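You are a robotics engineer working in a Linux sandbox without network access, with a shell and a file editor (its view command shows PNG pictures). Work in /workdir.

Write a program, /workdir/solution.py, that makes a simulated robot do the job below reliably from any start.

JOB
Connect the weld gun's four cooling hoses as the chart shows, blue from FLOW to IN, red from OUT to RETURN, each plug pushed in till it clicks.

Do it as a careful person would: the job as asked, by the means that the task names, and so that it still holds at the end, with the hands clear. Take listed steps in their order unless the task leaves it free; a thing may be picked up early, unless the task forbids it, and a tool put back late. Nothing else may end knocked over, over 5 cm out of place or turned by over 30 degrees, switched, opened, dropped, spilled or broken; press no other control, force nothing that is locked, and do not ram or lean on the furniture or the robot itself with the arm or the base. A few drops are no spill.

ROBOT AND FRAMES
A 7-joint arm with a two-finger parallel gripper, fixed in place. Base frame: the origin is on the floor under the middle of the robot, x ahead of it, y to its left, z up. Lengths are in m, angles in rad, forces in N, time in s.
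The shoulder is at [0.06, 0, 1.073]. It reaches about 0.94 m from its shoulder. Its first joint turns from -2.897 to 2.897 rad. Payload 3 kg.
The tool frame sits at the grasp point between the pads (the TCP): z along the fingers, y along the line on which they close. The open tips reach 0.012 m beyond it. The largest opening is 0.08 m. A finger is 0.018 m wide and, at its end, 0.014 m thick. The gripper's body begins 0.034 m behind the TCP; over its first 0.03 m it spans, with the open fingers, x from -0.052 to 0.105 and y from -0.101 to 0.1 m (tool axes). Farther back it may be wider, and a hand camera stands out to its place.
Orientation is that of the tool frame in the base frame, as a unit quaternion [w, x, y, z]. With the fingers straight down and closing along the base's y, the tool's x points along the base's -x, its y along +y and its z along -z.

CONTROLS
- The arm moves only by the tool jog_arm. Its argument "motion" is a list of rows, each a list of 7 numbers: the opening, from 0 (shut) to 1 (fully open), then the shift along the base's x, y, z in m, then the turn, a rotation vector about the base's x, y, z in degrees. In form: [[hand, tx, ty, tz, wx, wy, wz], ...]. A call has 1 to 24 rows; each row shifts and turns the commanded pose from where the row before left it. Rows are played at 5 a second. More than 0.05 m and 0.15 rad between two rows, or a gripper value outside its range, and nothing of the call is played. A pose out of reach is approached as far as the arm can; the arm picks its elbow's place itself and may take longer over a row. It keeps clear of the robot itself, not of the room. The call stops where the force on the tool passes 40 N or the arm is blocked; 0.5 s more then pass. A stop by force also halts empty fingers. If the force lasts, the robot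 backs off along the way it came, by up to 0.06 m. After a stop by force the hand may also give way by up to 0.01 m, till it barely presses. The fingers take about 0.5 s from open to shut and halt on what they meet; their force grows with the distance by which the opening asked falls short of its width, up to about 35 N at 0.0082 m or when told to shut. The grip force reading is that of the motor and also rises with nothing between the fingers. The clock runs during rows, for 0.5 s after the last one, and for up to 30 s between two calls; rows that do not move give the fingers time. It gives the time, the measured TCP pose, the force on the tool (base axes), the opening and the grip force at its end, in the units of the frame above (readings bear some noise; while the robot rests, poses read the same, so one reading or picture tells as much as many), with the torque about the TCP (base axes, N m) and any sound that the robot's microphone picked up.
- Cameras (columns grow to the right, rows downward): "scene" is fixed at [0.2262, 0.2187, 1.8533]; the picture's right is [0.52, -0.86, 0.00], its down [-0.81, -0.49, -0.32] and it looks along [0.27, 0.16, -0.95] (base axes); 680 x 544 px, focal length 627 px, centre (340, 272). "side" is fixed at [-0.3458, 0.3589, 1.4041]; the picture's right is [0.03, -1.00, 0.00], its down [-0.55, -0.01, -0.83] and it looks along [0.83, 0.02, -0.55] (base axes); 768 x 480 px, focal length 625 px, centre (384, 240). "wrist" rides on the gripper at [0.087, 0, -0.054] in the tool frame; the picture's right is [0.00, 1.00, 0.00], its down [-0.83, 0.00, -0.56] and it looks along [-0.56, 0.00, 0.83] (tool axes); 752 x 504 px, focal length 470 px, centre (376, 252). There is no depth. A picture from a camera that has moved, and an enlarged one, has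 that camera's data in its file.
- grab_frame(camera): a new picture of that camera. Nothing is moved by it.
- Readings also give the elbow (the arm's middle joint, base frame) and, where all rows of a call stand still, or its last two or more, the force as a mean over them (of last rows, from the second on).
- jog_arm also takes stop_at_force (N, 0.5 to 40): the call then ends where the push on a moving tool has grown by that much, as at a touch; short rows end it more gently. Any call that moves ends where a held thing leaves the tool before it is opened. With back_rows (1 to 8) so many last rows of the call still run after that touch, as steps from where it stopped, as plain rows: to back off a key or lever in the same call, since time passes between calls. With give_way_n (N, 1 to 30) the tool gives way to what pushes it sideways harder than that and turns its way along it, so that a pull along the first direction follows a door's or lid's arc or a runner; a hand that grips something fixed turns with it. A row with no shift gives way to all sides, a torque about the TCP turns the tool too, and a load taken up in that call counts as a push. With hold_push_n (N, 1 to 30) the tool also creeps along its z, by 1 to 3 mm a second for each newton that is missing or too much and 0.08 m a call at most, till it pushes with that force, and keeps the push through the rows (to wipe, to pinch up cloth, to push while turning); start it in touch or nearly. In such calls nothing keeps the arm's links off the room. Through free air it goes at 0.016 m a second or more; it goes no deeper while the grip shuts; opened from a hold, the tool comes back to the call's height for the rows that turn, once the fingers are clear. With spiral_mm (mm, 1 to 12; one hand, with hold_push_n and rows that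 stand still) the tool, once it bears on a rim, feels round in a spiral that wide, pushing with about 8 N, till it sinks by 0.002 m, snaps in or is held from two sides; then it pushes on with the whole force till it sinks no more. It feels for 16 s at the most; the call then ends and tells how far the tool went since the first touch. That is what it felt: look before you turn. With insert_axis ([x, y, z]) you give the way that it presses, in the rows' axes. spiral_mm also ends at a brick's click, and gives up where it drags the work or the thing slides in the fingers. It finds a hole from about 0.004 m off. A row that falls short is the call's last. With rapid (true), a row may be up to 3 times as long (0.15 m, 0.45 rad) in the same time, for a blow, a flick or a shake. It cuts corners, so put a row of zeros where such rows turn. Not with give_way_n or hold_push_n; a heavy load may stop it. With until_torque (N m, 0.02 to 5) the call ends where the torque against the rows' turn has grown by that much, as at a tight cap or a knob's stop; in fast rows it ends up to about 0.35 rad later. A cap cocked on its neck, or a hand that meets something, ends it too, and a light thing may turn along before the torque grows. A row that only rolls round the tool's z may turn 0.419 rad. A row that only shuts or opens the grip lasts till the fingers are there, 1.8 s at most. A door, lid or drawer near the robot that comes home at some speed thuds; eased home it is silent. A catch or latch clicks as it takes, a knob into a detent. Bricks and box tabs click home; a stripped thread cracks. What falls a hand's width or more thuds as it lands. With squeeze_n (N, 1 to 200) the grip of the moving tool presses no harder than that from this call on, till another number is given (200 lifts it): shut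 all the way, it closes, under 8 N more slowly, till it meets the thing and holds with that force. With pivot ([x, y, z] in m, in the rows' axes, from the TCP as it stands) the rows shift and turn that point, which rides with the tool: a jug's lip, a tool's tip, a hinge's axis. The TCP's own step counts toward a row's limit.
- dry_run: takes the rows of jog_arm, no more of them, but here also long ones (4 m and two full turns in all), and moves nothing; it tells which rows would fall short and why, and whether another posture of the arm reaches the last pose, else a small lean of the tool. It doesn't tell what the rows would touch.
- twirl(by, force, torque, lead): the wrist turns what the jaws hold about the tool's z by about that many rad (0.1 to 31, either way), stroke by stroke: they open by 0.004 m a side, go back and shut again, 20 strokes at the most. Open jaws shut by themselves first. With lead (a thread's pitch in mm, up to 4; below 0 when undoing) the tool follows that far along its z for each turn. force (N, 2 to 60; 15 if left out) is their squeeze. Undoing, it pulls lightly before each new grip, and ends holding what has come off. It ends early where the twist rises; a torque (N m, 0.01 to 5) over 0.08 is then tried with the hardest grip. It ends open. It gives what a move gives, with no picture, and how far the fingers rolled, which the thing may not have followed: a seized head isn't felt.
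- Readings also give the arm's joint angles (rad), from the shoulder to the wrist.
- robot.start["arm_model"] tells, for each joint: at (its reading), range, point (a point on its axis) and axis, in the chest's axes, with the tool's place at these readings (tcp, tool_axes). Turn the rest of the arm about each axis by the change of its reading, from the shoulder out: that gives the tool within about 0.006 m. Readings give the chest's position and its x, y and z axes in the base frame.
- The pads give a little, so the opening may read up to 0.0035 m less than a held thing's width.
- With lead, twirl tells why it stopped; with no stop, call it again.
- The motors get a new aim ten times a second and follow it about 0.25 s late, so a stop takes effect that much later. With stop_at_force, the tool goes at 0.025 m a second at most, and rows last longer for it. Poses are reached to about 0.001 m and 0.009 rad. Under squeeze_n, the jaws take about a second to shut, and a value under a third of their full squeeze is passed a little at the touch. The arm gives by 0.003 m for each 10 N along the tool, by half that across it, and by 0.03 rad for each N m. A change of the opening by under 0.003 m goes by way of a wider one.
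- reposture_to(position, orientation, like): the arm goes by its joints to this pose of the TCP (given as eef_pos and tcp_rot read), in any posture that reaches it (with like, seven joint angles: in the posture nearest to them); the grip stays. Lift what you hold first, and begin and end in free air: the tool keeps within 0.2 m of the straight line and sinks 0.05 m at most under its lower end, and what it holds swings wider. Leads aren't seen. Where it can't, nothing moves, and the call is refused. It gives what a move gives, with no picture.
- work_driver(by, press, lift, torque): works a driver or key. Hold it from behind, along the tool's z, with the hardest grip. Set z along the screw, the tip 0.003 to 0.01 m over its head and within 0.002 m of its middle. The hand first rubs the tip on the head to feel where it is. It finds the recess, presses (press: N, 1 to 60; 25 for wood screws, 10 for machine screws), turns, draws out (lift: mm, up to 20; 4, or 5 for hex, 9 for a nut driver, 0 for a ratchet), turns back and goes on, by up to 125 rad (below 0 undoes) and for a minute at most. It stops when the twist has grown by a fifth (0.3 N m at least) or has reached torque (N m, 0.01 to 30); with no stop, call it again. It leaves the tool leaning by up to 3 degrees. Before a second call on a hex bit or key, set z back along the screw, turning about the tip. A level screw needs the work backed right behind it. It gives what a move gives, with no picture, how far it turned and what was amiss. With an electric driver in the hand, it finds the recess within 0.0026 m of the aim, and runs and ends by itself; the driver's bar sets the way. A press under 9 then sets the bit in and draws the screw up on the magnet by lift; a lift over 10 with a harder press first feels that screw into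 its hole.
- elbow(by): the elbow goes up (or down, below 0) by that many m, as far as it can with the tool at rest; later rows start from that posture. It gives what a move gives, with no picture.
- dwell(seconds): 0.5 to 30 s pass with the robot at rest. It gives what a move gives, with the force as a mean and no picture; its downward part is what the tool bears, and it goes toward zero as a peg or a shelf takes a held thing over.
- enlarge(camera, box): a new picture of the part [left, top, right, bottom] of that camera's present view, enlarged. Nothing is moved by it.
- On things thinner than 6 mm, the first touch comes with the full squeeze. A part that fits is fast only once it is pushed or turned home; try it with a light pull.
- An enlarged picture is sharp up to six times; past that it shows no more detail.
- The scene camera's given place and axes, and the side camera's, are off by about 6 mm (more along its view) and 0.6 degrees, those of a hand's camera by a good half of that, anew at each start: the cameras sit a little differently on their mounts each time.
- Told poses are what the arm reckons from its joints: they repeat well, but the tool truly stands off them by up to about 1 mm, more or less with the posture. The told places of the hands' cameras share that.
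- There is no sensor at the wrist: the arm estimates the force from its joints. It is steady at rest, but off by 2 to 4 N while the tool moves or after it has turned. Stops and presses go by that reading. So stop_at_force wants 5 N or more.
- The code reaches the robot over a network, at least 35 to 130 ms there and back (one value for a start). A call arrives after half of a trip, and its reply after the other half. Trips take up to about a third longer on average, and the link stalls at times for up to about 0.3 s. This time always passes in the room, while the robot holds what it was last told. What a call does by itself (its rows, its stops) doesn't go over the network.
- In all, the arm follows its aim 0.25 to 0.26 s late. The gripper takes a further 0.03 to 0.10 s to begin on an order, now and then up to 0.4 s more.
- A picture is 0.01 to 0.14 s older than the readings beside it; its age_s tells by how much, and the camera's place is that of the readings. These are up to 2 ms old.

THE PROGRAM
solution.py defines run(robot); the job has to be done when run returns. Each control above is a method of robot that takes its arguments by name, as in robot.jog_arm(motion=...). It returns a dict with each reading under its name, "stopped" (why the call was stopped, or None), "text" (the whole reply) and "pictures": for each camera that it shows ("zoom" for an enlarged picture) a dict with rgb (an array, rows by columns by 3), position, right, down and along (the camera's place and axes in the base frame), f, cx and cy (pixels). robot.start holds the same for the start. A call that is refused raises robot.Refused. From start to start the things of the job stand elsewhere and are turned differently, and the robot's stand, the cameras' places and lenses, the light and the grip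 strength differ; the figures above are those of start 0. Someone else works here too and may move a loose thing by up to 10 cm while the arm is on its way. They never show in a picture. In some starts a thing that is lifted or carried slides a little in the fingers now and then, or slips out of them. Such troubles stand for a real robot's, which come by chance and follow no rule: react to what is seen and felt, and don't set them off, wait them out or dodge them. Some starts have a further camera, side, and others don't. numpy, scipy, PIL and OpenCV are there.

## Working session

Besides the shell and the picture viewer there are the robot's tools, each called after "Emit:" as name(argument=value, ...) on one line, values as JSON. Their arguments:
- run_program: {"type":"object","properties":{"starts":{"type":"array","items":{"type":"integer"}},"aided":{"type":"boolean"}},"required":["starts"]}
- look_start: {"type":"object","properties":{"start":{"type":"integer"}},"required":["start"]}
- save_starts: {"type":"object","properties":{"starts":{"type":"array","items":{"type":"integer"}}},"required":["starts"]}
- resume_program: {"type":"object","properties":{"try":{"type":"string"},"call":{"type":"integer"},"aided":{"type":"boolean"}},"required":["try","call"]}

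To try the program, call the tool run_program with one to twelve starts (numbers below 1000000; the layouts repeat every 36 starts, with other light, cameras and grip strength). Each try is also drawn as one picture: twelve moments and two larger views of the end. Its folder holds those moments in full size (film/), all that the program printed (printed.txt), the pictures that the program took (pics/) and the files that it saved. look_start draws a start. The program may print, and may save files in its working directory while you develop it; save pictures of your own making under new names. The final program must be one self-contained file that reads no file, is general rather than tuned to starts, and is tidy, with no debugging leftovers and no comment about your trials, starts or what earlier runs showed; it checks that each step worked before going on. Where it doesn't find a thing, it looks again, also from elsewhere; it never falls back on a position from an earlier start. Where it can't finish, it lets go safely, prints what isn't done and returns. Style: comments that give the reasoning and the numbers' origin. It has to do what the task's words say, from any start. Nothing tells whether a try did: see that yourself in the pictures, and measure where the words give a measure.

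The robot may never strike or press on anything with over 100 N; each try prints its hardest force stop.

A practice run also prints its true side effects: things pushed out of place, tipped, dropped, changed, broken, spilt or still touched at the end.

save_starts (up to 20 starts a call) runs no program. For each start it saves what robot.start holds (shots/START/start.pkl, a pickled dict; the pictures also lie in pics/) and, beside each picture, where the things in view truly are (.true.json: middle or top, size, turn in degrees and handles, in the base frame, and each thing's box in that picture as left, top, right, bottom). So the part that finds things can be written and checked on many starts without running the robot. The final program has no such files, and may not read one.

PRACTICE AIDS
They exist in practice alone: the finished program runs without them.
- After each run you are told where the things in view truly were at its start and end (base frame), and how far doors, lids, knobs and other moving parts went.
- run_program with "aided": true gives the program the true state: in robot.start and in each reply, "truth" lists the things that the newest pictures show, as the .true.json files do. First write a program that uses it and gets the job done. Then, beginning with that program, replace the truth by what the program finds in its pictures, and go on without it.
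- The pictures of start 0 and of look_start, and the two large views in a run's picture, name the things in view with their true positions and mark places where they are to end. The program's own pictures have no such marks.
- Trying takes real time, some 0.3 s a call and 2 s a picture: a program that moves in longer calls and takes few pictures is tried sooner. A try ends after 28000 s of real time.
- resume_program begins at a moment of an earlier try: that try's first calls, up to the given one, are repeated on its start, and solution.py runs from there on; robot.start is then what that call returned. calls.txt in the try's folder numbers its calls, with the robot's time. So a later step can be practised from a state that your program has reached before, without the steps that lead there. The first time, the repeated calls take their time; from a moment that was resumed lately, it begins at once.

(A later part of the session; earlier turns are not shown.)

```bash
cd /workdir && cat src/68_plan.py
```

```text
# ------------------------------------------------------------------ planning
def stance(place, heading, dip, side):
    """A held plug's place and attitude (see Hold.pose) as one vector, so they can be blended."""
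    return np.r_[place, heading, dip, side]


def between(stances):
    """The stances after the first, with halfway ones, so that no turn is over 180 degrees."""
    return [a + (b - a) * share for a, b in zip(stances, stances[1:]) for share in (0.5, 1.0)]


def stretch(pose):
    """The least distance from shoulder to wrist at this pose. By the arm model the wrist is
    0.207 behind the TCP and 0.088 off the tool's axis, and 0.719 at most from the shoulder."""
    x, y, z = (pose[0] - SHOULDER) @ pose[1]
    return np.hypot(np.hypot(x, y) - 0.088, z - 0.207)


def order_of_work(bench):
    """The steps, as (colour, socket, the socket for its hose's other end).

    The hand is wide and comes from the front, so the RETURN row at the back is done first,
    and of each hose first the end that won't be in the way of the other. The transformer's
    IN stands right behind its OUT. With OUT seated, the hand has room at IN only 70 degrees
    or more off the front; where the arm doesn't reach so far round, both back sockets come first.
    """
    from_side = Hold(SLANTS[0], DEEPEST).pose(stance(bench.sockets["transformer IN"], 0, 90, bench.front - 70))
    if stretch(from_side) < 0.695:
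        order = ["transformer OUT", "RETURN 1", "gun OUT", "RETURN 2", "FLOW 1", "transformer IN"]
    else:
        order = ["gun OUT", "RETURN 2", "transformer IN", "RETURN 1", "FLOW 1", "transformer OUT"]
    steps = {socket: (colour, socket, partner) for colour, *pair in CHART for socket, partner in (pair, pair[::-1])}
    return [steps[socket] for socket in order + ["FLOW 2", "gun IN"]]


def retreat(pose, side, share=1.0):
    """The open hand's way off a seated plug: out to its own side, from under the hoses."""
    return pose[0] + share * (0.09 * level(side) + 0.05 * UP), pose[1]


class Pick:
    """A way to take a plug: at that slant in the hand, and spun about its axis by that much."""

    def __init__(self, bench, plug, slant, spin):
        self.plug, self.spin, self.cost = plug, spin, 0.0
        place, heading, dip = plug.place, bearing(plug.way), 90 - angle(plug.way, -UP)
        if abs(dip) < 10 and abs(plug.along(-0.018)[2] - bench.z - PLUG_RADIUS) < 0.003:
            place, dip = at_height(place, bench.z + PLUG_RADIUS), 0.0             # it lies flat
        elif dip > 80 and len(plug.hose):
            heading, dip = bearing(place - plug.hose[len(plug.hose) // 2]), 90.0  # it stands
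        # The last joint's range is centred on the camera 45 degrees off the robot's bearing.
        centre = bench.by_front(bearing(SHOULDER - place)) + 45
        side = centre + wrap(heading + spin - centre)
        self.begin = stance(place, side - spin, dip, side)
        # Take the plug as deep between the pads as the bench lets the fingertips go.
        deep = Hold(slant, DEEPEST)
        pose = deep.pose(self.begin)
        sunk = max(bench.z - box_bottoms(pose, hand_boxes(OPEN)[:2]).min(), 0)
        shallow = DEEPEST + sunk / max(pose[1][2] @ deep.toward_hand, 0.01)
        self.hold = Hold(slant, shallow)
        self.place, self.axes = self.hold.pose(self.begin)
        self.possible = shallow < SHALLOWEST and angle(self.axes[:, 2], -UP) < 65
        closing = self.axes[:, 1]         # coming in across it, no finger sweeps the plug
        self.way_out = unit(UP - closing * closing[2] + 0.5 * self.axes @ self.hold.toward_hand)
        self.way_in = [(at_height(self.pose(HOVER)[0], bench.z + TRAVEL), self.axes), self.pose(HOVER)]
        self.lifted = self.begin + stance(LIFT * UP, 0, 0, 0)

    def pose(self, off=0.0):
        return self.place + self.way_out * off, self.axes


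class Planner:
    """Chooses grips and ways among the plugs and hoses as they were last seen."""

    def __init__(self, arm, bench, plugs):
        self.arm, self.bench, self.plugs = arm, bench, plugs

    def others(self, plug):
        """What is in the way of work on this plug's hose: the other hoses, and its seated end."""
        own = [p for p in (plug, plug.mate) if p is not None]
        return ([p for p in self.plugs if p not in own]
                + [Plug(p.colour, p.place, p.way, p.socket) for p in own if p.socket])

    def picks(self, plug, others, slants=SLANTS, spins=range(-120, 121, 15)):
        """The ways to take this plug that leave the hand room, each with its cost."""
        found = [Pick(self.bench, plug, slant, spin) for slant in slants for spin in spins]
        found = [pick for pick in found if pick.possible]
        for pick in found:
            poses = [pick.pose(off) for off in (0, 0.02, 0.05, HOVER)]
            # A hand that presses on the plug's own hose tips the plug away from the pads.
            own = min(gap(pose, hand_boxes(OPEN), as_balls(plug.hose, HOSE_RADIUS)) for pose in poses)
            pick.cost = (self.bench.crowding(poses, others) + 1.5 * ramp(-own, -0.003, 0.012)
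                         + abs(slants[0] - pick.hold.slant) / 10 + (pick.spin / 90) ** 2)
        return [pick for pick in found if pick.cost < np.inf]

    def lay_bearings(self, first, second, others):
        """(cost, bearing) for leaving a hose's free end while its other one is in `first`:
        best in the open in front of the units, even if it strays."""
        bench = self.bench
        toward = bench.waiting_side(first, second)

        def cost(aim):
            total = abs(aim - toward) / 90
            for way in aim + np.array([-15, 0, 15]):
                place = at_height(bench.sockets[first] + FREE_REACH * level(way), bench.z + 0.013)
                total += min(bench.crowding([Hold(SLANTS[0]).pose(stance(place, way, 45, way))], others), 5) / 3
            return total

        return [(cost(aim), aim) for aim in bench.front + np.sign(toward - bench.front) * np.arange(20, 61, 10)]

    def turns_about(self, first, last):
        """Whether a hanging hose passes the units' side as its plug's heading goes first to last."""
        return (first - self.bench.front) * (last - self.bench.front) < 0

    def carry(self, pick, socket, heading, dip, side):
        """Stances from the pick to just over the socket, where the plug is to come in on
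        that heading and dip. The spin (side less heading) never passes 180 degrees on the way,
        for there the hand would sweep its own hose along."""
        bench, goal, mate = self.bench, self.bench.sockets[socket], pick.plug.mate
        place, (first, _, first_side) = pick.lifted[:3], pick.lifted[3:]
        last = side - wrap(side - heading)

        def high(point, height, *attitude):
            return stance(at_height(point, bench.z + height), *attitude)

        if mate is not None and mate.socket:
            # Go round the seated end by the front, and come in from the hand's side.
            near = goal + 0.06 * level(side)
            halfway = np.mean([bench.by_front(bearing(p - mate.place)) for p in (place, near)])
            way = [high(place, SWING, first, 50, first_side),
                   high(mate.place + 0.18 * level(halfway), SWING, (first + last) / 2, dip, (first_side + side) / 2),
                   high(near, SWING, last, dip + 5, side)]
        else:
            way = [high(place - 0.08 * level(first), CRANE, first, 40, first_side)]
            if self.turns_about(first, last):
                # Turn well in front of the units, the hose hanging steeply so that it misses them.
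                spot = bench.point(((place + goal) / 2 - bench.middle) @ bench.right, -0.25)
                way += [high(spot, CRANE + 0.08, first, 15, first),
                        high(spot, CRANE + 0.08, last, 25, (last + side) / 2)]
            # Set the hanging end down at its place first, then go on to the socket.
            near = goal - (FREE_REACH - HANG_REACH) * level(last) + 0.02 * level(side)
            way += [high(near, CRANE, last, dip, side), high(near, 0.16, last, (dip + 85) / 2, side)]
        return [pick.lifted, *way, stance(goal + POISE * UP, last, 90, side)]

    def route(self, pick, hold, socket, headings, lead=()):
        """The carry with most room at the socket that the arm can follow after the poses in
        `lead`, or None. `headings` are the (cost, heading) on which the hose may come in."""
        bench, goal, others = self.bench, self.bench.sockets[socket], self.others(pick.plug)
        options = {}
        for side, (extra, heading), dip in itertools.product(bench.front + np.arange(-100, 101, 5),
                                                             headings, (55, 75)):
            home, spin = hold.pose(stance(goal, 0, 90, side)), abs(wrap(side - heading))
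            if spin > 135 or stretch(home) > 0.716:       # the hand in its hose's way, or too far
                continue
            stances = self.carry(pick, socket, heading, dip, side)
            poses = [*map(hold.pose, between(stances)), (home[0] - 0.003 * UP, home[1])]
            cost = (bench.crowding([*poses[-3:-1], home, retreat(home, side, 0.5)], others)
                    + extra + 0.5 * (spin / 90) ** 4 + 0.5 * (wrap(side - bearing(SHOULDER - goal)) / 90) ** 2
                    + 2 * ramp(stretch(home), 0.69, 0.716)
                    # A steeper plug takes the wrist off the shoulder, so the elbow needn't go back.
                    + (dip - 55) / 50 + ramp(-stretch(hold.pose(stances[-3])), -0.42, -0.35))
            if cost < np.inf:
                options[side, heading, dip] = [cost, stances, poses]
        for _ in range(min(len(options), 12)):
            best = min(options, key=lambda key: options[key][0])
            cost, stances, poses = options.pop(best)
            print("   route side %.0f heading %.0f dip %d cost %.2f stretch %.3f of %d" % (best[0] - bench.front - 90, wrap(best[1] - bench.front - 90), best[2], cost, stretch(poses[-1]), len(options) + 1))  #DEV
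            if self.arm.reaches([*lead, *poses]):
                return stances
            for key, option in options.items():           # next try something unlike this
                option[0] += 0.2 * np.sum(np.abs(np.subtract(key, best)) < 8)
        return None

    def way_to_seated(self, plug):
        """(side, poses) that bring the open hand round a plug in its socket, or None."""
        others, options = [p for p in self.plugs if p is not plug], []
        for slant, side in itertools.product((42, 48), self.bench.front + np.arange(-100, 101, 5)):
            home = Hold(slant, DEEPEST).pose(stance(plug.place, 0, 90, side))
            poses = [retreat(home, side, share) for share in (1.0, 0.6, 0.3, 0.0)]
            above = at_height(poses[0][0], self.bench.z + TRAVEL), home[1]
            cost = self.bench.crowding(poses, others) + (wrap(side - bearing(SHOULDER - plug.place)) / 90) ** 2
            options.append((cost, side, [above, *poses]))
        return next(((side, poses) for cost, side, poses in sorted(options, key=lambda option: option[0])
                     if cost < np.inf and self.arm.reaches(poses)), None)

    def open_spot(self, plug, others):
        """(cost, Plug): a loose plug as it would lie with most room round it, near where it is.
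        The free strip of bench runs from 0.12 to 0.29 in front of the manifold's middle."""
        bench, found = self.bench, []
        outward = 1 if (plug.place - plug.hose[-1]) @ bench.right > 0 else -1
        for pull, ahead in itertools.product((0.0, 0.06, 0.12), np.arange(-0.14, -0.25, -0.025)):
            rightward = np.clip((plug.place - bench.middle) @ bench.right + outward * pull, -0.42, 0.42)
            spot = Plug(plug.colour, bench.point(rightward, ahead, PLUG_RADIUS), outward * bench.right)
            place, axes = Pick(bench, spot, SLANTS[0], 0).pose()
            room = bench.crowding([(place + stray * bench.ahead, axes) for stray in (-0.012, 0, 0.012)], others)
            distance = norm(spot.place - plug.place)
            found.append((min(room, 6) + 3 * distance + 2 * (distance < 0.025), spot))
        return min(found, key=lambda option: option[0])

    def draws(self, plug, partner):
        """Ways to draw this plug's hose into the open, as (pick, end stance).

        The upright hand takes the hose itself, if need be askew; it fits where the slanting
        one doesn't. A loose plug goes to an open spot, a half-seated hose round its socket.
        """
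        bench, others, count, found = self.bench, self.others(plug), len(plug.hose), []
        if plug.socket:
            extra, aim = min(self.lay_bearings(plug.socket, partner, others))
        else:
            extra, spot = self.open_spot(plug, others)
        for k in range(count // 2, count - 2, 2) if plug.socket else range(1, count // 2 + 1, 2):
            point, along, share = plug.hose[k], unit(plug.hose[k + 1] - plug.hose[k - 1]), k / count
            if point[2] < bench.z + 0.01:
                point, along = at_height(point, bench.z + 0.004), level(bearing(along))
            if plug.socket:
                # About the arch that a half-seated hose takes by itself, so it springs little.
                end = at_height(plug.place + 0.25 * share * level(aim), bench.z + 0.035 + 0.3 * (1 - share))
                swing, slack = wrap(aim - bearing(along)), 1 - share
            else:
                end = spot.along(-norm(plug.place - point)) + 0.004 * UP
                swing, slack = wrap(bearing(spot.way) - bearing(plug.place - point)), share
            for skew, flip in itertools.product((0, -20, 20, -40, 40), (0, 180)):
                way = turn(UP, skew + flip) @ along
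                slants = np.clip(90 - angle(way, -UP) + np.array([0, 20, -20, 40]), -20, 40)
                for pick in self.picks(Plug(plug.colour, point + GRIP_BACK * way, way), others, slants, (0,)):
                    pick.cost += angle(pick.axes[:, 2], -UP) / 20
                    pick.cost += extra + 3 * slack + abs(skew) / 40       # a near end follows best
                    heading, dip, side = pick.begin[3:] + np.array([1, 0, 1]) * (swing - skew / 2)
                    way = turn(UP, heading - pick.begin[3]) @ pick.plug.way
                    found.append((pick, stance(end + GRIP_BACK * way, heading, dip, side)))
        return found
```

```bash
cd /workdir && cat src/70_job.py
```

```text
# ----------------------------------------------------------------------- job
class Job:
    def __init__(self, robot):
        self.arm = Arm(robot)
        self.eyes = Eyes(self.arm)
        self.bench = None
        self.clicked = set()              # sockets whose plug was heard to click home
        self.pressed = set()              # sockets whose plug was pushed home a second time
        self.misses = []                  # places where a grip came to nothing
        self.dead_ends = 0                # looks in a row that showed nothing to take
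        self.trail = []                   # poses that the thing in the hand has come along

    def work(self):
        """Seats plug after plug, each from a fresh look, so a step that fails is planned anew."""
        self.bench = self.eyes.survey()
        steps = order_of_work(self.bench)
        for _ in range(30):               # eight plugs, and room for moved and dropped ones
            try:
                step = next((step for step in steps if step[1] not in self.clicked), None)
                print("==", step, self.arm.reading["time"])  #DEV
                if step is not None:
                    self.connect(*step)
                elif self.inspect():
                    return
            except Trouble as trouble:
                print("trying again:", trouble)
                self.let_go()
                if self.dead_ends > 3:
                    raise
        raise Trouble("too many steps failed")

    def look_round(self, rightward, lean=0.0):
        """Looks at that part of the bench, checks the seated plugs and returns a Planner."""
        self.eyes.look_round(self.bench, rightward)
        self.arm.square_up(self.bench.point(rightward, -0.08), self.bench.z + TRAVEL, lean)
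        seated = [Plug(colour, self.bench.sockets[name], -UP, name)
                  for colour, *pair in CHART for name in pair if name in self.clicked]
        gone = {plug.socket for plug in seated if self.eyes.is_gone(plug)}
        if gone:
            self.clicked -= gone
            raise Trouble("no plug shows any more in " + ", ".join(sorted(gone)))
        return Planner(self.arm, self.bench, self.eyes.plugs(self.bench, seated))

    def missed(self, place):
        return sum(norm(place - miss) < 0.02 for miss in self.misses)

    def connect(self, colour, socket, partner):
        """Seats in the socket the free end of the partner's hose, or an end of a loose one."""
        bench, anchored = self.bench, partner in self.clicked
        inward = bench.heading(partner, socket)
        if not anchored:
            inward = bench.by_front(bench.waiting_side(socket, partner) + 180)
        # A free end lies between its two sockets. Of loose plugs, one that already points the
        # way the hose is to come in needn't be turned about; the outer ones have most room.
        middle = ((bench.sockets[socket] + bench.sockets[partner]) / 2 - bench.middle) @ bench.right
        first = middle if anchored else 0.2 * np.sign(inward - bench.front)
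        first *= (1.0, 1.6, 0.4)[self.dead_ends % 3]      # after a dead end, look from elsewhere
        # On the short way of a free end the wrist keeps most room if the elbow sets out leaning
        # left. After a miss it sets out otherwise.
        lean = (-0.5, 0.0, 0.5)[(len(self.misses) + (not anchored)) % 3]
        self.eyes.views = []
        for rightward, limit in ((first, 4.0 if anchored else 1.5), (-first, 7.0)):
            planner = self.look_round(rightward, lean)
            ends = [p for p in planner.plugs if p.colour == colour and not p.socket
                    and (p.mate and p.mate.socket) == (partner if anchored else None)]
            picks = [pick for p in ends for pick in planner.picks(p, planner.others(p))]
            for pick in picks:
                pick.cost += 1.5 * self.missed(pick.plug.place)
            # Where a finger would land on another hose, it is better to draw this one out first.
            picks = [pick for pick in picks if pick.cost < (5.0 if anchored else 3.5) + 2 * self.dead_ends]
            for pick in picks:
                pick.cost += 2 * (not anchored and planner.turns_about(pick.begin[3], inward))
            print("   picks", [(planner.plugs.index(p.plug), p.hold.slant, p.spin, round(float(p.cost), 2)) for p in sorted(picks, key=lambda p: p.cost)[:4]])  #DEV
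            for pick in sorted((p for p in picks if p.cost < limit), key=lambda p: p.cost)[:10]:
                lead = [*pick.way_in, pick.pose(), pick.hold.pose(pick.lifted)]
                if self.arm.reaches(lead):
                    headings = [(0.0, inward)] if anchored else [
                        (cost, aim + 180) for cost, aim in planner.lay_bearings(socket, partner,
                                                                                planner.others(pick.plug))]
                    if planner.route(pick, pick.hold, socket, headings, lead):
                        return self.fetch(planner, pick, socket, headings)
        hoses = [p for p in planner.plugs if p.socket == partner] if anchored else ends
        return self.draw_out(planner, hoses, socket)

    def fetch(self, planner, pick, socket, headings):
        """Takes the plug, after a last look in case it was moved, and carries and seats it."""
        arm, plug = self.arm, pick.plug
        self.misses.append(plug.place)                    # till it is seated
        arm.opening = OPEN
        arm.move(*pick.way_in)
        if not self.eyes.second_look(self.bench, plug):
            raise Trouble("the plug is no longer where it was seen")
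        pick = Pick(self.bench, plug, pick.hold.slant, pick.spin)
        self.take(pick, ON_PLUG)
        hold = self.eyes.hold(plug.colour)
        if hold is None:
            raise Trouble("no plug shows squarely between the pads")
        stances = planner.route(pick, hold, socket, headings)
        if stances is None:
            raise Trouble("the plug sits in the hand so that it can't be seated")
        self.carry([hold.pose(s) for s in between(stances)])
        self.seat(plug.colour, hold, socket, stances[-1][5], planner.others(plug))
        self.misses, self.dead_ends = [], 0

    def take(self, pick, widths):
        arm = self.arm
        arm.move(pick.pose(0.03), step=0.015)
        if arm.feel_to(pick.pose()) > 0.004:
            raise Trouble("the hand met something on its way down")
        if not widths[0] < arm.grip(0.0) < widths[1]:
            raise Trouble("the fingers shut to %.1f mm, not on one plug or hose" % (arm.reading["width"] * 1000))
        self.trail = [pick.pose()]
        self.carry([pick.hold.pose(pick.lifted)], stop_at_force=SNAG)

    def carry(self, poses, **guard):
        self.trail += poses
        self.arm.move(*poses, step=0.025, **guard)

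    def remeasure(self, colour, hold, goal, side):
        """How the plug sits now, over its socket; it may have slid in the pads on the way.
        A changed reading is taken again before another background, till two agree."""
        found = [hold]
        for swing in (0, 4, -4, 8):
            if swing:
                self.arm.move(found[-1].pose(stance(goal + (POISE + 0.015) * UP, 0, 90, side + swing)), step=0.01)
            hold = self.eyes.hold(colour)
            if hold is not None:
                if any(norm(hold.place - other.place) < 0.002 for other in found):
                    return hold
                found.append(hold)
        raise Trouble("no plug shows squarely between the pads")

    def seat(self, colour, hold, socket, side, others):
        """Stands the held plug over the socket, pushes it in till it clicks and leaves it."""
        arm, goal = self.arm, self.bench.sockets[socket]

        def upright(height):
            return hold.pose(stance(goal + height * UP, 0, 90, side))

        for _ in range(3):
            arm.free_wrist()
            arm.settle(upright(POISE))
            hold = self.remeasure(colour, hold, goal, side)
            if self.bench.crowding([upright(0.0)], others, least=0.0005) == np.inf:
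                raise Trouble("the plug has slid so that the hand has no room at " + socket)
            arm.settle(upright(NIPPLE + 0.004))
            clicked = self.push()
            print("   SEAT", socket, ((arm.place + arm.axes @ hold.place - goal) * 1000).round(1), arm.reading.get("the tool went since the first touch"), arm.reading["force"])  #DEV
            if clicked:
                self.clicked.add(socket)
                return self.leave(side)
            if arm.reading["width"] < ON_PLUG[0]:
                raise Trouble("the plug left the fingers at " + socket)
            arm.move((arm.place + (NIPPLE + 0.004) * UP, arm.axes), step=0.005)
        raise Trouble("the plug didn't click into " + socket)

    def push(self):
        """Pushes the held plug down, feeling for the bore; tells whether it clicked and stayed."""
        reply = self.arm.call("jog_arm", motion=self.arm.still(4), hold_push_n=PUSH, spiral_mm=5,
                              insert_axis=[0, 0, -1])
        return "snap" in str(reply.get("heard")).rpartition("pop")[2]

    def leave(self, side):
        arm, self.trail = self.arm, []
        arm.grip(OPEN)
        place, axes = retreat((arm.place, arm.axes), side)
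        inward = 0.04 * level(bearing(SHOULDER - place))                  # or the arm may be stretched
        with contextlib.suppress(OutOfReach):
            arm.move((place, axes), step=0.02)
        arm.move((at_height(arm.place + inward, self.bench.z + TRAVEL), axes), step=0.03)

    def inspect(self):
        """Whether all plugs are home. A tug at a hose can draw one out a little without a
        sound; such a one is pushed home again."""
        arm, self.eyes.views = self.arm, []
        planner = self.look_round(0.0)
        for plug in self.eyes.proud(self.bench, [p for p in planner.plugs if p.socket]):
            way = None if plug.socket in self.pressed else planner.way_to_seated(plug)
            if way is None:
                print("the plug in %s may not be quite home" % plug.socket)
                continue
            self.pressed.add(plug.socket)
            side, poses = way
            print("press", plug.socket, round(side - self.bench.front - 90))  #DEV
            arm.opening = OPEN
            arm.move(*poses[:3], step=0.025)
            if arm.feel_to(poses[-1]) < 0.004 and ON_PLUG[0] < arm.grip(0.0) < ON_PLUG[1]:
                self.push()
            self.leave(side)
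            return False
        return True

    def draw_out(self, planner, plugs, socket):
        """Moves one of these plugs' hoses into the open, since no plug can be taken as it lies."""
        arm = self.arm
        draws = [draw for plug in plugs for draw in planner.draws(plug, socket)]
        for pick, end in sorted(draws, key=lambda d: d[0].cost + 2 * self.missed(d[0].plug.place))[:20]:
            z = max(pick.begin[2], end[2], self.bench.z + 0.04) + 0.08            # clears the units
            poses = [pick.hold.pose(np.r_[at_height(s, z), s[3:]]) for s in (pick.begin, (pick.begin + end) / 2, end)]
            poses.append(pick.hold.pose(end + stance(0.02 * UP, 0, 0, 0)))
            if arm.reaches([*pick.way_in, pick.pose(), *poses, pick.hold.pose(end)]):
                print("draw", uvh(self.bench, pick.begin[:3]), pick.begin[3:].round(), uvh(self.bench, end[:3]), end[3:].round(), pick.hold.slant, pick.cost)  #DEV
                self.misses.append(pick.plug.place)
                arm.opening = OPEN
                arm.move(*pick.way_in)
                self.take(pick, ON_HOSE)
                self.carry(poses, stop_at_force=SNAG)
                arm.feel_to(pick.hold.pose(end))
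                self.trail = []
                arm.grip(OPEN)
                # A hose that springs back clings to a finger; it comes off on the way back.
                back = [(place - 0.05 * axes[:, 2], axes) for place, axes in poses[::-1]]
                arm.move(*back, step=0.025, stop_at_force=SNAG)
                return self.let_go()
        self.misses, self.dead_ends = [], self.dead_ends + 1
        raise Trouble("no hose for %s can be seen where the hand can take it" % socket)

    def let_go(self):
        """Takes what the hand still holds back to where it lay, opens and goes up clear."""
        arm, trail = self.arm, self.trail
        self.trail = []
        if trail and arm.reading["width"] > ON_HOSE[0]:
            here = int(np.argmin([norm(place - arm.place) + 0.1 * norm(rotvec(axes @ arm.axes.T))
                                  for place, axes in trail]))
            with contextlib.suppress(Trouble):
                arm.move(*trail[max(here - 1, 1):0:-1], step=0.025, stop_at_force=SNAG)
            arm.edge_to(trail[1][0])
            arm.edge_to(trail[0][0] + 0.003 * UP)
        arm.grip(max(OPEN, arm.opening))
        with contextlib.suppress(Trouble):
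            if arm.place[2] < self.bench.z + SWING:
                arm.feel_to((arm.place - 0.06 * arm.axes[:, 2] + 0.02 * UP, arm.axes))
            self.rise_free()

    def rise_free(self):
        """Goes up by feel. A hose that is felt to hang on the fingers is shaken off, with
        them wide open and pointing down."""
        arm = self.arm
        for _ in range(3):
            arm.feel_to((at_height(arm.place, max(arm.place[2], self.bench.z + TRAVEL + 0.05)), arm.axes))
            if not arm.reading["stopped"]:
                return
            print("hooked")  #DEV
            arm.opening = FULL_OPENING
            place = arm.place + 0.05 * level(bearing(arm.reading["force"]))
            axes = turn(np.cross(arm.axes[:, 2], -UP) + 1e-9, angle(arm.axes[:, 2], -UP)) @ arm.axes
            arm.move(*[(place, turn(UP, twist) @ axes) for twist in (0, 80, -80, 0)])


def run(robot):
    job = Job(robot)
    try:
        job.work()
    except Trouble as trouble:
        print("giving up:", trouble)
    left = ["%s hose %s - %s" % hose for hose in CHART if not job.clicked.issuperset(hose[1:])]
    print("not done: " + "; ".join(left) if left else "all four hoses are connected")
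```

```bash
cd /workdir && cat dev/seg.py; cat dev/hooks.py; python3 dev/seg.py runs/042_start3601 | cut -c1-220 | head -150
```

```text
# seg.py rundir [regex] : prints the steps that hold the regex
import sys,re
t=open(sys.argv[1]+'/log.txt').read().split('\n== ')
pat=sys.argv[2] if len(sys.argv)>2 else 'trying|draw |pop|thud|giving'
for s in t:
    if re.search(pat,s):
        L=[l for l in s.split('\n') if not re.search(r'(OUT|IN|[12]) end \[',l)];o=[];n=0
        for l in L:
            if re.match(r' +(dry|route)',l):
                n+=1
                if n>4: continue
                l=re.sub(r'would fall short: row [\d, ]+','',l)[:85]
            else:
                if n>4: o.append('   ... %d'%n)
                n=0
            o.append(l.replace("out of reach, approached as far as the arm can","OOR")[:170])
        print('== '+'\n'.join(o))


import pickle
np.set_printoptions(suppress=True, linewidth=200)
_N = [0]
def dev_reply(control, r):
    _N[0] += 1
    extra = {k: v for k, v in r.items() if k in ('heard',) or 'reach' in k}
    if control == 'dry_run':
        if 'would fall short' in r['text']: print('      dry', _N[0], r['text'][:110].replace('\n', ' '))
    elif (r.get('stopped') and 'sank' not in r['stopped']) or (extra and extra != {'heard': 'snap'}):
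        print('      call', _N[0], r.get('time'), control, (r.get('stopped') or '')[:90], extra, r.get('force'), r.get('eef_pos'))
    elif control == 'jog_arm' and norm(r['force']) > 11 and not r.get('stopped'):
        print('      call', _N[0], 'force', r['force'])
def uvh(b, p): return (np.array([b.right, b.ahead, UP]) @ (p - b.middle) * 1000).round().astype(int)
def dev_survey(eyes, b, support):
    print(' survey', b.middle.round(4), round(b.front, 1), (eyes.calibration * 1000).round(1), support, np.round(eyes.cast, 2))
    pickle.dump((b.sockets, eyes.calibration, eyes.cast), open('survey.pkl', 'wb'))
_K = [0]
def dev_plugs(eyes, b, plugs):
    _K[0] += 1
    print('  look', _K[0], 'call', _N[0])
    for i, p in enumerate(plugs):
        if p.socket and p.mate and p.mate.socket: continue
        print('    ', i, p.colour, p.socket or '%s head %.0f dip %.0f sc %.2f' % (uvh(b, p.place), wrap(bearing(p.way) - b.front - 90), 90 - angle(p.way, -UP), p.score), *(('mate', plugs.index(p.mate)) if p.mate else ('end', uvh(b, p.hose[-1]))))
    if eyes.arm is not None:
        pickle.dump(([p.socket for p in plugs if p.socket], [v.told_place for v in eyes.views], [(p.colour, p.place, p.way, p.socket, p.hose) for p in plugs]), open('look%02d.pkl' % _K[0], 'wb'))
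def dev_hold(eyes, h):
    print('   hold', _N[0], h and 'slant %.1f back %.1f shallow %.1f y %.1f res %.2f' % (h.slant, h.place @ h.way * 1000, -h.place @ h.toward_hand * 1000, h.raw[0][1] * 1000, h.raw[1]), eyes.arm.reading['width'], np.round(eyes.arm.reading['joint angles'], 1))
_run = run
def run(robot):
    import io
    buf = io.StringIO()
    try:
        with contextlib.redirect_stdout(buf): _run(robot)
    finally:
        open('log.txt', 'w').write(buf.getvalue())
        print('\n'.join([l[:110] for l in buf.getvalue().split('\n') if l[:1] not in ' ='][-8:]))
== ('red', 'RETURN 2', 'gun OUT') 222.5
  look 5 call 134
     2 red gun OUT mate 3
     3 red [  70 -168   11] head -90 dip 40 sc 0.92 mate 2
     4 blue [ -92 -203    9] head -2 dip -3 sc 0.87 end [-437 -210    7]
     5 blue [ 422 -136    8] head -1 dip -0 sc 0.83 end [  78 -143   17]
   picks [(3, 42.0, -15, 0.17), (3, 42.0, -30, 0.67), (3, 35.0, -15, 0.73), (3, 42.0, 0, 0.75)]
   route side -90 heading 168 dip 55 cost 1.62 stretch 0.556 of 26
   refit [-0.4 -0.8 -0.4] 0.2 1.0
      call 140 244.3 jog_arm stopped in row 11: the force on the tool changed by as much as was asked; the commanded po {} [-0.3, -2.2, 0.7] [0.5044, 0.3387, 0.7732]
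trying again: the hand met something on its way down
== ('blue', 'FLOW 2', 'gun IN') 400.8
  look 9 call 232
     6 blue [ -92 -203    9] head -2 dip -3 sc 0.92 mate 7
     7 blue [-473 -210    8] head 180 dip -2 sc 0.86 mate 6
   picks [(7, 42.0, 0, 0.0), (7, 35.0, 0, 0.7), (6, 42.0, 0, 2.0), (6, 35.0, 0, 2.7)]
   route side -95 heading 150 dip 55 cost 2.92 stretch 0.493 of 154
      dry 234 (row 8: joint 6 at its end (1 is at the shoulder); short by 0.114 m and
   route side -95 heading 150 dip 75 cost 3.64 stretch 0.493 of 153
   refit [-0.2 -0.9  0.7] 2.8 1.0
   hold 242 slant 41.1 back 21.6 shallow 8.7 y -0.4 res 0.30 0.0147 [1.2 0.7 0.3 1.9 1.3 0.4 1. ]
   route side -95 heading 150 dip 55 cost 2.80 stretch 0.492 of 122
      dry 243 (row 4: joint 6 at its end (1 is at the shoulder); short by 0.116 m and
   route side -95 heading 150 dip 75 cost 3.53 stretch 0.492 of 121
      dry 244 (row 6: joint 6 at its end (1 is at the shoulder); short by 0.006 m and
   ... 9
      call 249 438.9 jog_arm  {'OOR': 'row 6 (row 6: joint 3, 6 at its end (1 is at the shoulder); short by 0.011 m and 0.035 rad)'} [5.7, 2.0, 1.3] [0.5276, 0.3648, 1.03
      call 250 439.7 jog_arm  {'OOR': 'row 1 (row 1: joint 3, 6 at its end (1 is at the shoulder); short by 0.017 m and 0.07 rad)'} [5.7, 3.5, 2.0] [0.5284, 0.3639, 1.031
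      call 251 440.5 jog_arm  {'OOR': 'row 1 (row 1: joint 3, 6 at its end (1 is at the shoulder); short by 0.017 m and 0.052 rad)'} [4.7, 3.5, 2.1] [0.5299, 0.3618, 1.03
      call 252 441.3 jog_arm  {'OOR': 'row 1 (row 1: joint 3, 6 at its end (1 is at the shoulder); short by 0.016 m and 0.052 rad)'} [4.9, 3.7, 0.9] [0.5313, 0.3605, 1.03
      call 253 442.0 jog_arm  {'OOR': 'row 1 (row 1: joint 3, 6 at its end (1 is at the shoulder); short by 0.016 m and 0.052 rad)'} [5.4, 2.8, 1.1] [0.5324, 0.3595, 1.03
trying again: the arm couldn't follow its way
      call 254 453.0 jog_arm  {'OOR': 'row 12 (row 12: joint 5, 6 at its end (1 is at the shoulder); short by 0.024 m and 0.105 rad)'} [-3.4, -1.7, -1.3] [0.3198, 0.4986,
      call 255 453.8 jog_arm  {'OOR': 'row 1 (row 1: joint 5, 6 at its end (1 is at the shoulder); short by 0.021 m and 0.087 rad)'} [0.4, 1.1, -1.0] [0.3176, 0.4997, 1.0
      call 256 454.6 jog_arm  {'OOR': 'row 1 (row 1: joint 5, 6 at its end (1 is at the shoulder); short by 0.02 m and 0.087 rad)'} [-0.2, -0.9, 0.1] [0.3153, 0.5003, 1.0
      call 257 455.4 jog_arm  {'OOR': 'row 1 (row 1: joint 5, 6 at its end (1 is at the shoulder); short by 0.02 m and 0.087 rad)'} [-1.1, -0.2, 0.3] [0.3132, 0.5016, 1.0
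      call 258 456.2 jog_arm  {'OOR': 'row 1 (row 1: joint 5, 6 at its end (1 is at the shoulder); short by 0.019 m and 0.087 rad)'} [1.5, 1.6, -2.1] [0.3112, 0.5016, 1.0
      call 259 466.3 jog_arm  {'OOR': 'row 17 (row 17: joint 5, 6 at its end (1 is at the shoulder); short by 0.008 m and 0.017 rad)'} [-0.2, -1.9, 1.1] [0.1668, 0.6143, 
      call 260 468.3 jog_arm  {'OOR': 'row 7 (row 7: joint 5, 6 at its end (1 is at the shoulder); short by 0.006 m and 0.017 rad)'} [-0.6, 0.6, -1.2] [0.1504, 0.6256, 0.
      call 261 470.5 jog_arm  {'OOR': 'row 8 (row 8: joint 5, 6 at its end (1 is at the shoulder); short by 0.005 m and 0.017 rad)'} [-0.5, -1.5, 1.7] [0.1369, 0.6356, 0.
      call 262 472.6 jog_arm  {'OOR': 'row 8 (row 8: joint 5, 6 at its end (1 is at the shoulder); short by 0.005 m and 0.017 rad)'} [1.8, 2.9, -1.6] [0.1244, 0.6433, 0.8
      call 263 474.4 jog_arm  {'OOR': 'row 6 (row 6: joint 5, 6 at its end (1 is at the shoulder); short by 0.005 m and 0.017 rad)'} [-1.0, -2.0, 0.1] [0.1159, 0.6501, 0.
      call 264 476.2 jog_arm  {'OOR': 'row 6 (row 6: joint 5, 6 at its end (1 is at the shoulder); short by 0.005 m and 0.017 rad)'} [0.4, 1.3, -1.2] [0.1085, 0.6565, 0.8
      call 265 477.8 jog_arm  {'OOR': 'row 5 (row 5: joint 5, 6 at its end (1 is at the shoulder); short by 0.004 m and 0.017 rad)'} [-1.5, -1.7, -0.3] [0.1029, 0.6617, 0
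      call 266 481.4 jog_arm stopped in row 15: the force on the tool changed by as much as was asked; the commanded po {} [2.0, 1.2, 0.3] [0.1004, 0.665, 0.7721]
      call 269 489.2 jog_arm  {'OOR': 'row 2 (row 2: joint 5, 6 at its end (1 is at the shoulder); short by 0.012 m and 0.017 rad)'} [-1.2, -0.2, -0.3] [0.0753, 0.6395, 0
== ('blue', 'FLOW 2', 'gun IN') 489.2
  look 10 call 277
     6 blue [-112 -164    9] head 4 dip -3 sc 0.92 mate 7
     7 blue [-481 -191    8] head -151 dip 17 sc 0.89 mate 6
   picks [(7, 42.0, 0, 0.0), (7, 42.0, -15, 0.03), (7, 42.0, 15, 0.03), (7, 35.0, 0, 0.7)]
   route side -95 heading 150 dip 55 cost 3.03 stretch 0.496 of 144
   refit [-0.3 -0.2  0.2] 0.3 1.0
   hold 286 slant 41.0 back 21.6 shallow 5.9 y -0.3 res 0.21 0.0149 [1.  0.9 0.5 1.6 0.1 0.7 1.5]
   route side -95 heading 150 dip 55 cost 2.89 stretch 0.494 of 144
      call 289 528.2 jog_arm  {'OOR': 'row 13 (row 13: joint 6 at its end (1 is at the shoulder); short by 0.015 m and 0.035 rad)'} [5.1, 3.0, 1.7] [0.5748, 0.3365, 0.952
      call 290 529.0 jog_arm  {'OOR': 'row 1 (row 1: joint 6 at its end (1 is at the shoulder); short by 0.019 m and 0.052 rad)'} [5.3, 3.3, 0.8] [0.5748, 0.3381, 0.9477]
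      call 291 529.8 jog_arm  {'OOR': 'row 1 (row 1: joint 6 at its end (1 is at the shoulder); short by 0.016 m and 0.052 rad)'} [5.4, 4.5, 1.1] [0.5742, 0.3402, 0.944]
      call 292 530.6 jog_arm  {'OOR': 'row 1 (row 1: joint 6 at its end (1 is at the shoulder); short by 0.015 m and 0.035 rad)'} [4.2, 4.0, 1.2] [0.5743, 0.3434, 0.9422]
      call 293 531.4 jog_arm  {'OOR': 'row 1 (row 1: joint 6 at its end (1 is at the shoulder); short by 0.014 m and 0.035 rad)'} [4.2, 2.0, 0.3] [0.5742, 0.3446, 0.9385]
trying again: the arm couldn't follow its way
== ('blue', 'FLOW 2', 'gun IN') 589.6
  look 11 call 308
     6 blue [-121 -120    9] head 17 dip -5 sc 0.92 mate 7
     7 blue [-483 -193    8] head -150 dip 16 sc 0.83 mate 6
   picks [(7, 42.0, 0, 1.5), (7, 42.0, -15, 1.53), (7, 42.0, 15, 1.53), (7, 35.0, 0, 2.2)]
  look 12 call 316
     6 blue [-121 -120    9] head 17 dip -3 sc 0.92 mate 7
     7 blue [-483 -193    8] head -150 dip 16 sc 0.83 mate 6
   picks [(7, 42.0, 0, 1.5), (7, 42.0, -15, 1.53), (7, 42.0, 15, 1.53), (7, 35.0, 0, 2.2)]
   route side -95 heading 150 dip 55 cost 3.02 stretch 0.496 of 144
   refit [-0.3 -0.8  0.8] 1.4 1.0
   hold 325 slant 40.3 back 21.9 shallow 7.2 y 0.0 res 0.33 0.0149 [1.3 0.8 0.1 1.6 0.5 0.8 1.3]
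   route side -95 heading 150 dip 55 cost 2.80 stretch 0.493 of 122
      call 328 642.3 jog_arm  {'OOR': 'row 12 (row 12: joint 6 at its end (1 is at the shoulder); short by 0.011 m and 0.017 rad)'} [6.2, 2.9, 1.3] [0.5729, 0.3346, 0.966
      call 329 643.1 jog_arm  {'OOR': 'row 1 (row 1: joint 6 at its end (1 is at the shoulder); short by 0.017 m and 0.035 rad)'} [5.7, 2.8, 0.5] [0.5728, 0.3345, 0.9598]
      call 330 643.9 jog_arm  {'OOR': 'row 1 (row 1: joint 6 at its end (1 is at the shoulder); short by 0.014 m and 0.035 rad)'} [5.9, 3.4, 0.8] [0.5715, 0.3357, 0.9552]
      call 331 644.6 jog_arm  {'OOR': 'row 1 (row 1: joint 6 at its end (1 is at the shoulder); short by 0.021 m and 0.052 rad)'} [6.8, 3.8, 1.6] [0.5716, 0.3377, 0.9517]
      call 332 645.4 jog_arm  {'OOR': 'row 1 (row 1: joint 6 at its end (1 is at the shoulder); short by 0.018 m and 0.052 rad)'} [5.6, 3.8, 1.0] [0.5716, 0.3397, 0.9496]
trying again: the arm couldn't follow its way
== ('blue', 'FLOW 2', 'gun IN') 703.3
  look 13 call 347
     6 blue [-127  -96   10] head 21 dip -4 sc 0.92 mate 7
     7 blue [-483 -191    8] head -148 dip 17 sc 0.89 mate 6
   picks [(7, 42.0, 0, 3.0), (7, 42.0, -15, 3.03), (7, 42.0, 15, 3.03)]
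  look 14 call 355
     6 blue [-127  -96    9] head 22 dip -3 sc 0.89 mate 7
     7 blue [-483 -191    8] head -148 dip 17 sc 0.89 mate 6
   picks [(7, 42.0, 0, 3.0), (7, 42.0, -15, 3.03), (7, 42.0, 15, 3.03)]
   route side -95 heading 150 dip 55 cost 3.03 stretch 0.496 of 144
   refit [-0.3 -0.4  0.3] 0.3 1.0
   hold 364 slant 40.7 back 21.9 shallow 6.1 y -0.3 res 0.21 0.0149 [1.1 0.9 0.4 1.6 0.2 0.7 1.4]
   route side -95 heading 150 dip 55 cost 2.87 stretch 0.494 of 144
      call 367 756.3 jog_arm  {'OOR': 'row 13 (row 13: joint 6 at its end (1 is at the shoulder); short by 0.019 m and 0.052 rad)'} [4.3, 1.9, 1.2] [0.5745, 0.3347, 0.957
      call 368 757.1 jog_arm  {'OOR': 'row 1 (row 1: joint 6 at its end (1 is at the shoulder); short by 0.011 m and 0.035 rad)'} [4.5, 1.9, 1.9] [0.5735, 0.3385, 0.9514]
      call 369 757.9 jog_arm  {'OOR': 'row 1 (row 1: joint 6 at its end (1 is at the shoulder); short by 0.018 m and 0.052 rad)'} [5.8, 1.5, 0.4] [0.5738, 0.3392, 0.9473]
      call 370 758.7 jog_arm  {'OOR': 'row 1 (row 1: joint 6 at its end (1 is at the shoulder); short by 0.016 m and 0.035 rad)'} [5.8, 1.3, 0.6] [0.5733, 0.342, 0.9439]
      call 371 759.6 jog_arm  {'OOR': 'row 1 (row 1: joint 6 at its end (1 is at the shoulder); short by 0.015 m and 0.035 rad)'} [5.4, 1.9, 0.4] [0.5726, 0.344, 0.9417]
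trying again: the arm couldn't follow its way
== ('blue', 'FLOW 2', 'gun IN') 817.9
  look 15 call 386
     6 blue [-127  -93   10] head 19 dip -4 sc 0.92 mate 7
     7 blue [-484 -192    8] head -148 dip 16 sc 0.91 mate 6
   picks []
  look 16 call 394
     6 blue [-127  -93    9] head 19 dip -3 sc 0.91 mate 7
     7 blue [-484 -192    8] head -148 dip 16 sc 0.91 mate 6
   picks []
draw [-435 -158   24] [ -6. -15.  -6.] [-359 -188   17] [-39. -15. -39.] -14.839923589843977 0.2618019479949724
== ('blue', 'FLOW 2', 'gun IN') 896.9
  look 17 call 416
     6 blue [-86 -89   9] head 44 dip -3 sc 0.89 mate 7
     7 blue [-422 -198    8] head -165 dip 16 sc 0.79 mate 6
   picks [(7, 42.0, 0, 0.0), (7, 42.0, -15, 0.03), (7, 42.0, 15, 0.03), (7, 35.0, 0, 0.7)]
   route side -90 heading 150 dip 55 cost 3.04 stretch 0.496 of 144
      call 419 force [-9.9, -8.5, -3.4]
   refit [-0.1 -0.3  0.5] 0.4 1.0
      call 421 force [-10.9, -4.9, -0.7]
   hold 425 slant 42.3 back 21.4 shallow 6.5 y -0.2 res 0.07 0.0149 [ 1.5  0.7 -0.1  1.9  0.9  0.7  1.2]
   route side -95 heading 150 dip 55 cost 2.93 stretch 0.494 of 154
      call 428 935.2 jog_arm  {'OOR': 'row 12 (row 12: joint 6 at its end (1 is at the shoulder); short by 0.008 m and 0.017 rad)'} [4.6, 2.5, 2.4] [0.5741, 0.3368, 0.927
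      call 429 936.0 jog_arm  {'OOR': 'row 1 (row 1: joint 6 at its end (1 is at the shoulder); short by 0.017 m and 0.052 rad)'} [2.6, 3.6, 1.1] [0.5737, 0.3426, 0.9241]
      call 430 936.8 jog_arm  {'OOR': 'row 1 (row 1: joint 6 at its end (1 is at the shoulder); short by 0.015 m and 0.035 rad)'} [3.7, 2.9, 0.7] [0.5733, 0.3469, 0.9214]
      call 431 937.5 jog_arm  {'OOR': 'row 1 (row 1: joint 6 at its end (1 is at the shoulder); short by 0.013 m and 0.035 rad)'} [4.0, 2.3, 1.5] [0.5728, 0.3523, 0.9181]
      call 432 938.4 jog_arm  {'OOR': 'row 1 (row 1: joint 6 at its end (1 is at the shoulder); short by 0.019 m and 0.052 rad)'} [4.3, 2.8, 1.5] [0.5724, 0.3567, 0.9158]
trying again: the arm couldn't follow its way
== ('blue', 'FLOW 2', 'gun IN') 995.1
  look 18 call 447
     6 blue [ -56 -155    9] head 14 dip -5 sc 0.92 mate 7
     7 blue [-423 -198    8] head -158 dip 16 sc 0.82 mate 6
   picks [(7, 42.0, 0, 1.5), (7, 42.0, -15, 1.53), (7, 42.0, 15, 1.53), (6, 42.0, 0, 2.0)]
  look 19 call 455
     6 blue [ -56 -155    9] head 14 dip -4 sc 0.94 mate 7
     7 blue [-423 -198    8] head -158 dip 16 sc 0.82 mate 6
   picks [(7, 42.0, 0, 1.5), (7, 42.0, -15, 1.53), (7, 42.0, 15, 1.53), (6, 42.0, 0, 2.0)]
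   route side -90 heading 150 dip 55 cost 3.04 stretch 0.496 of 144
   refit [ 0.  -0.4  0.5] 1.8 1.0
   hold 464 slant 40.5 back 22.1 shallow 6.3 y -0.2 res 0.30 0.0149 [1.  0.7 0.4 1.9 0.3 0.6 1.5]
   route side -95 heading 150 dip 55 cost 2.86 stretch 0.494 of 144
      dry 465 (row 6: joint 6 at its end (1 is at the shoulder); short by 0.046 m and
   route side -95 heading 150 dip 75 cost 3.59 stretch 0.494 of 143
      call 468 1049.5 jog_arm  {'OOR': 'row 12 (row 12: joint 6 at its end (1 is at the shoulder); short by 0.011 m and 0.0 rad)'} [6.1, 4.0, 2.1] [0.5745, 0.3396, 0.9328
      call 469 1050.2 jog_arm  {'OOR': 'row 1 (row 1: joint 6 at its end (1 is at the shoulder); short by 0.018 m and 0.017 rad)'} [6.6, 4.0, 0.3] [0.5741, 0.3454, 0.9283
      call 470 1051.0 jog_arm  {'OOR': 'row 1 (row 1: joint 6 at its end (1 is at the shoulder); short by 0.013 m and 0.017 rad)'} [6.0, 2.8, 0.8] [0.5737, 0.3517, 0.9242
      call 471 1051.8 jog_arm  {'OOR': 'row 1 (row 1: joint 6 at its end (1 is at the shoulder); short by 0.011 m and 0.017 rad)'} [6.5, 5.4, 0.8] [0.5729, 0.3589, 0.9208
      call 472 1052.7 jog_arm  {'OOR': 'row 1 (row 1: joint 6 at its end (1 is at the shoulder); short by 0.017 m and 0.017 rad)'} [6.2, 2.2, 2.2] [0.573, 0.3635, 0.9164]
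trying again: the arm couldn't follow its way
      call 473 1068.7 jog_arm  {'OOR': 'row 18 (row 18: joint 5, 6 at its end (1 is at the shoulder); short by 0.006 m and 0.017 rad)'} [-2.3, 1.4, -1.4] [0.3597, 0.4998,
      call 474 1069.5 jog_arm  {'OOR': 'row 1 (row 1: joint 5, 6 at its end (1 is at the shoulder); short by 0.015 m and 0.052 rad)'} [0.8, -1.7, -0.2] [0.3587, 0.4998, 1
      call 475 1070.3 jog_arm  {'OOR': 'row 1 (row 1: joint 5, 6 at its end (1 is at the shoulder); short by 0.015 m and 0.052 rad)'} [-1.2, -0.6, -0.6] [0.3569, 0.5011, 
```

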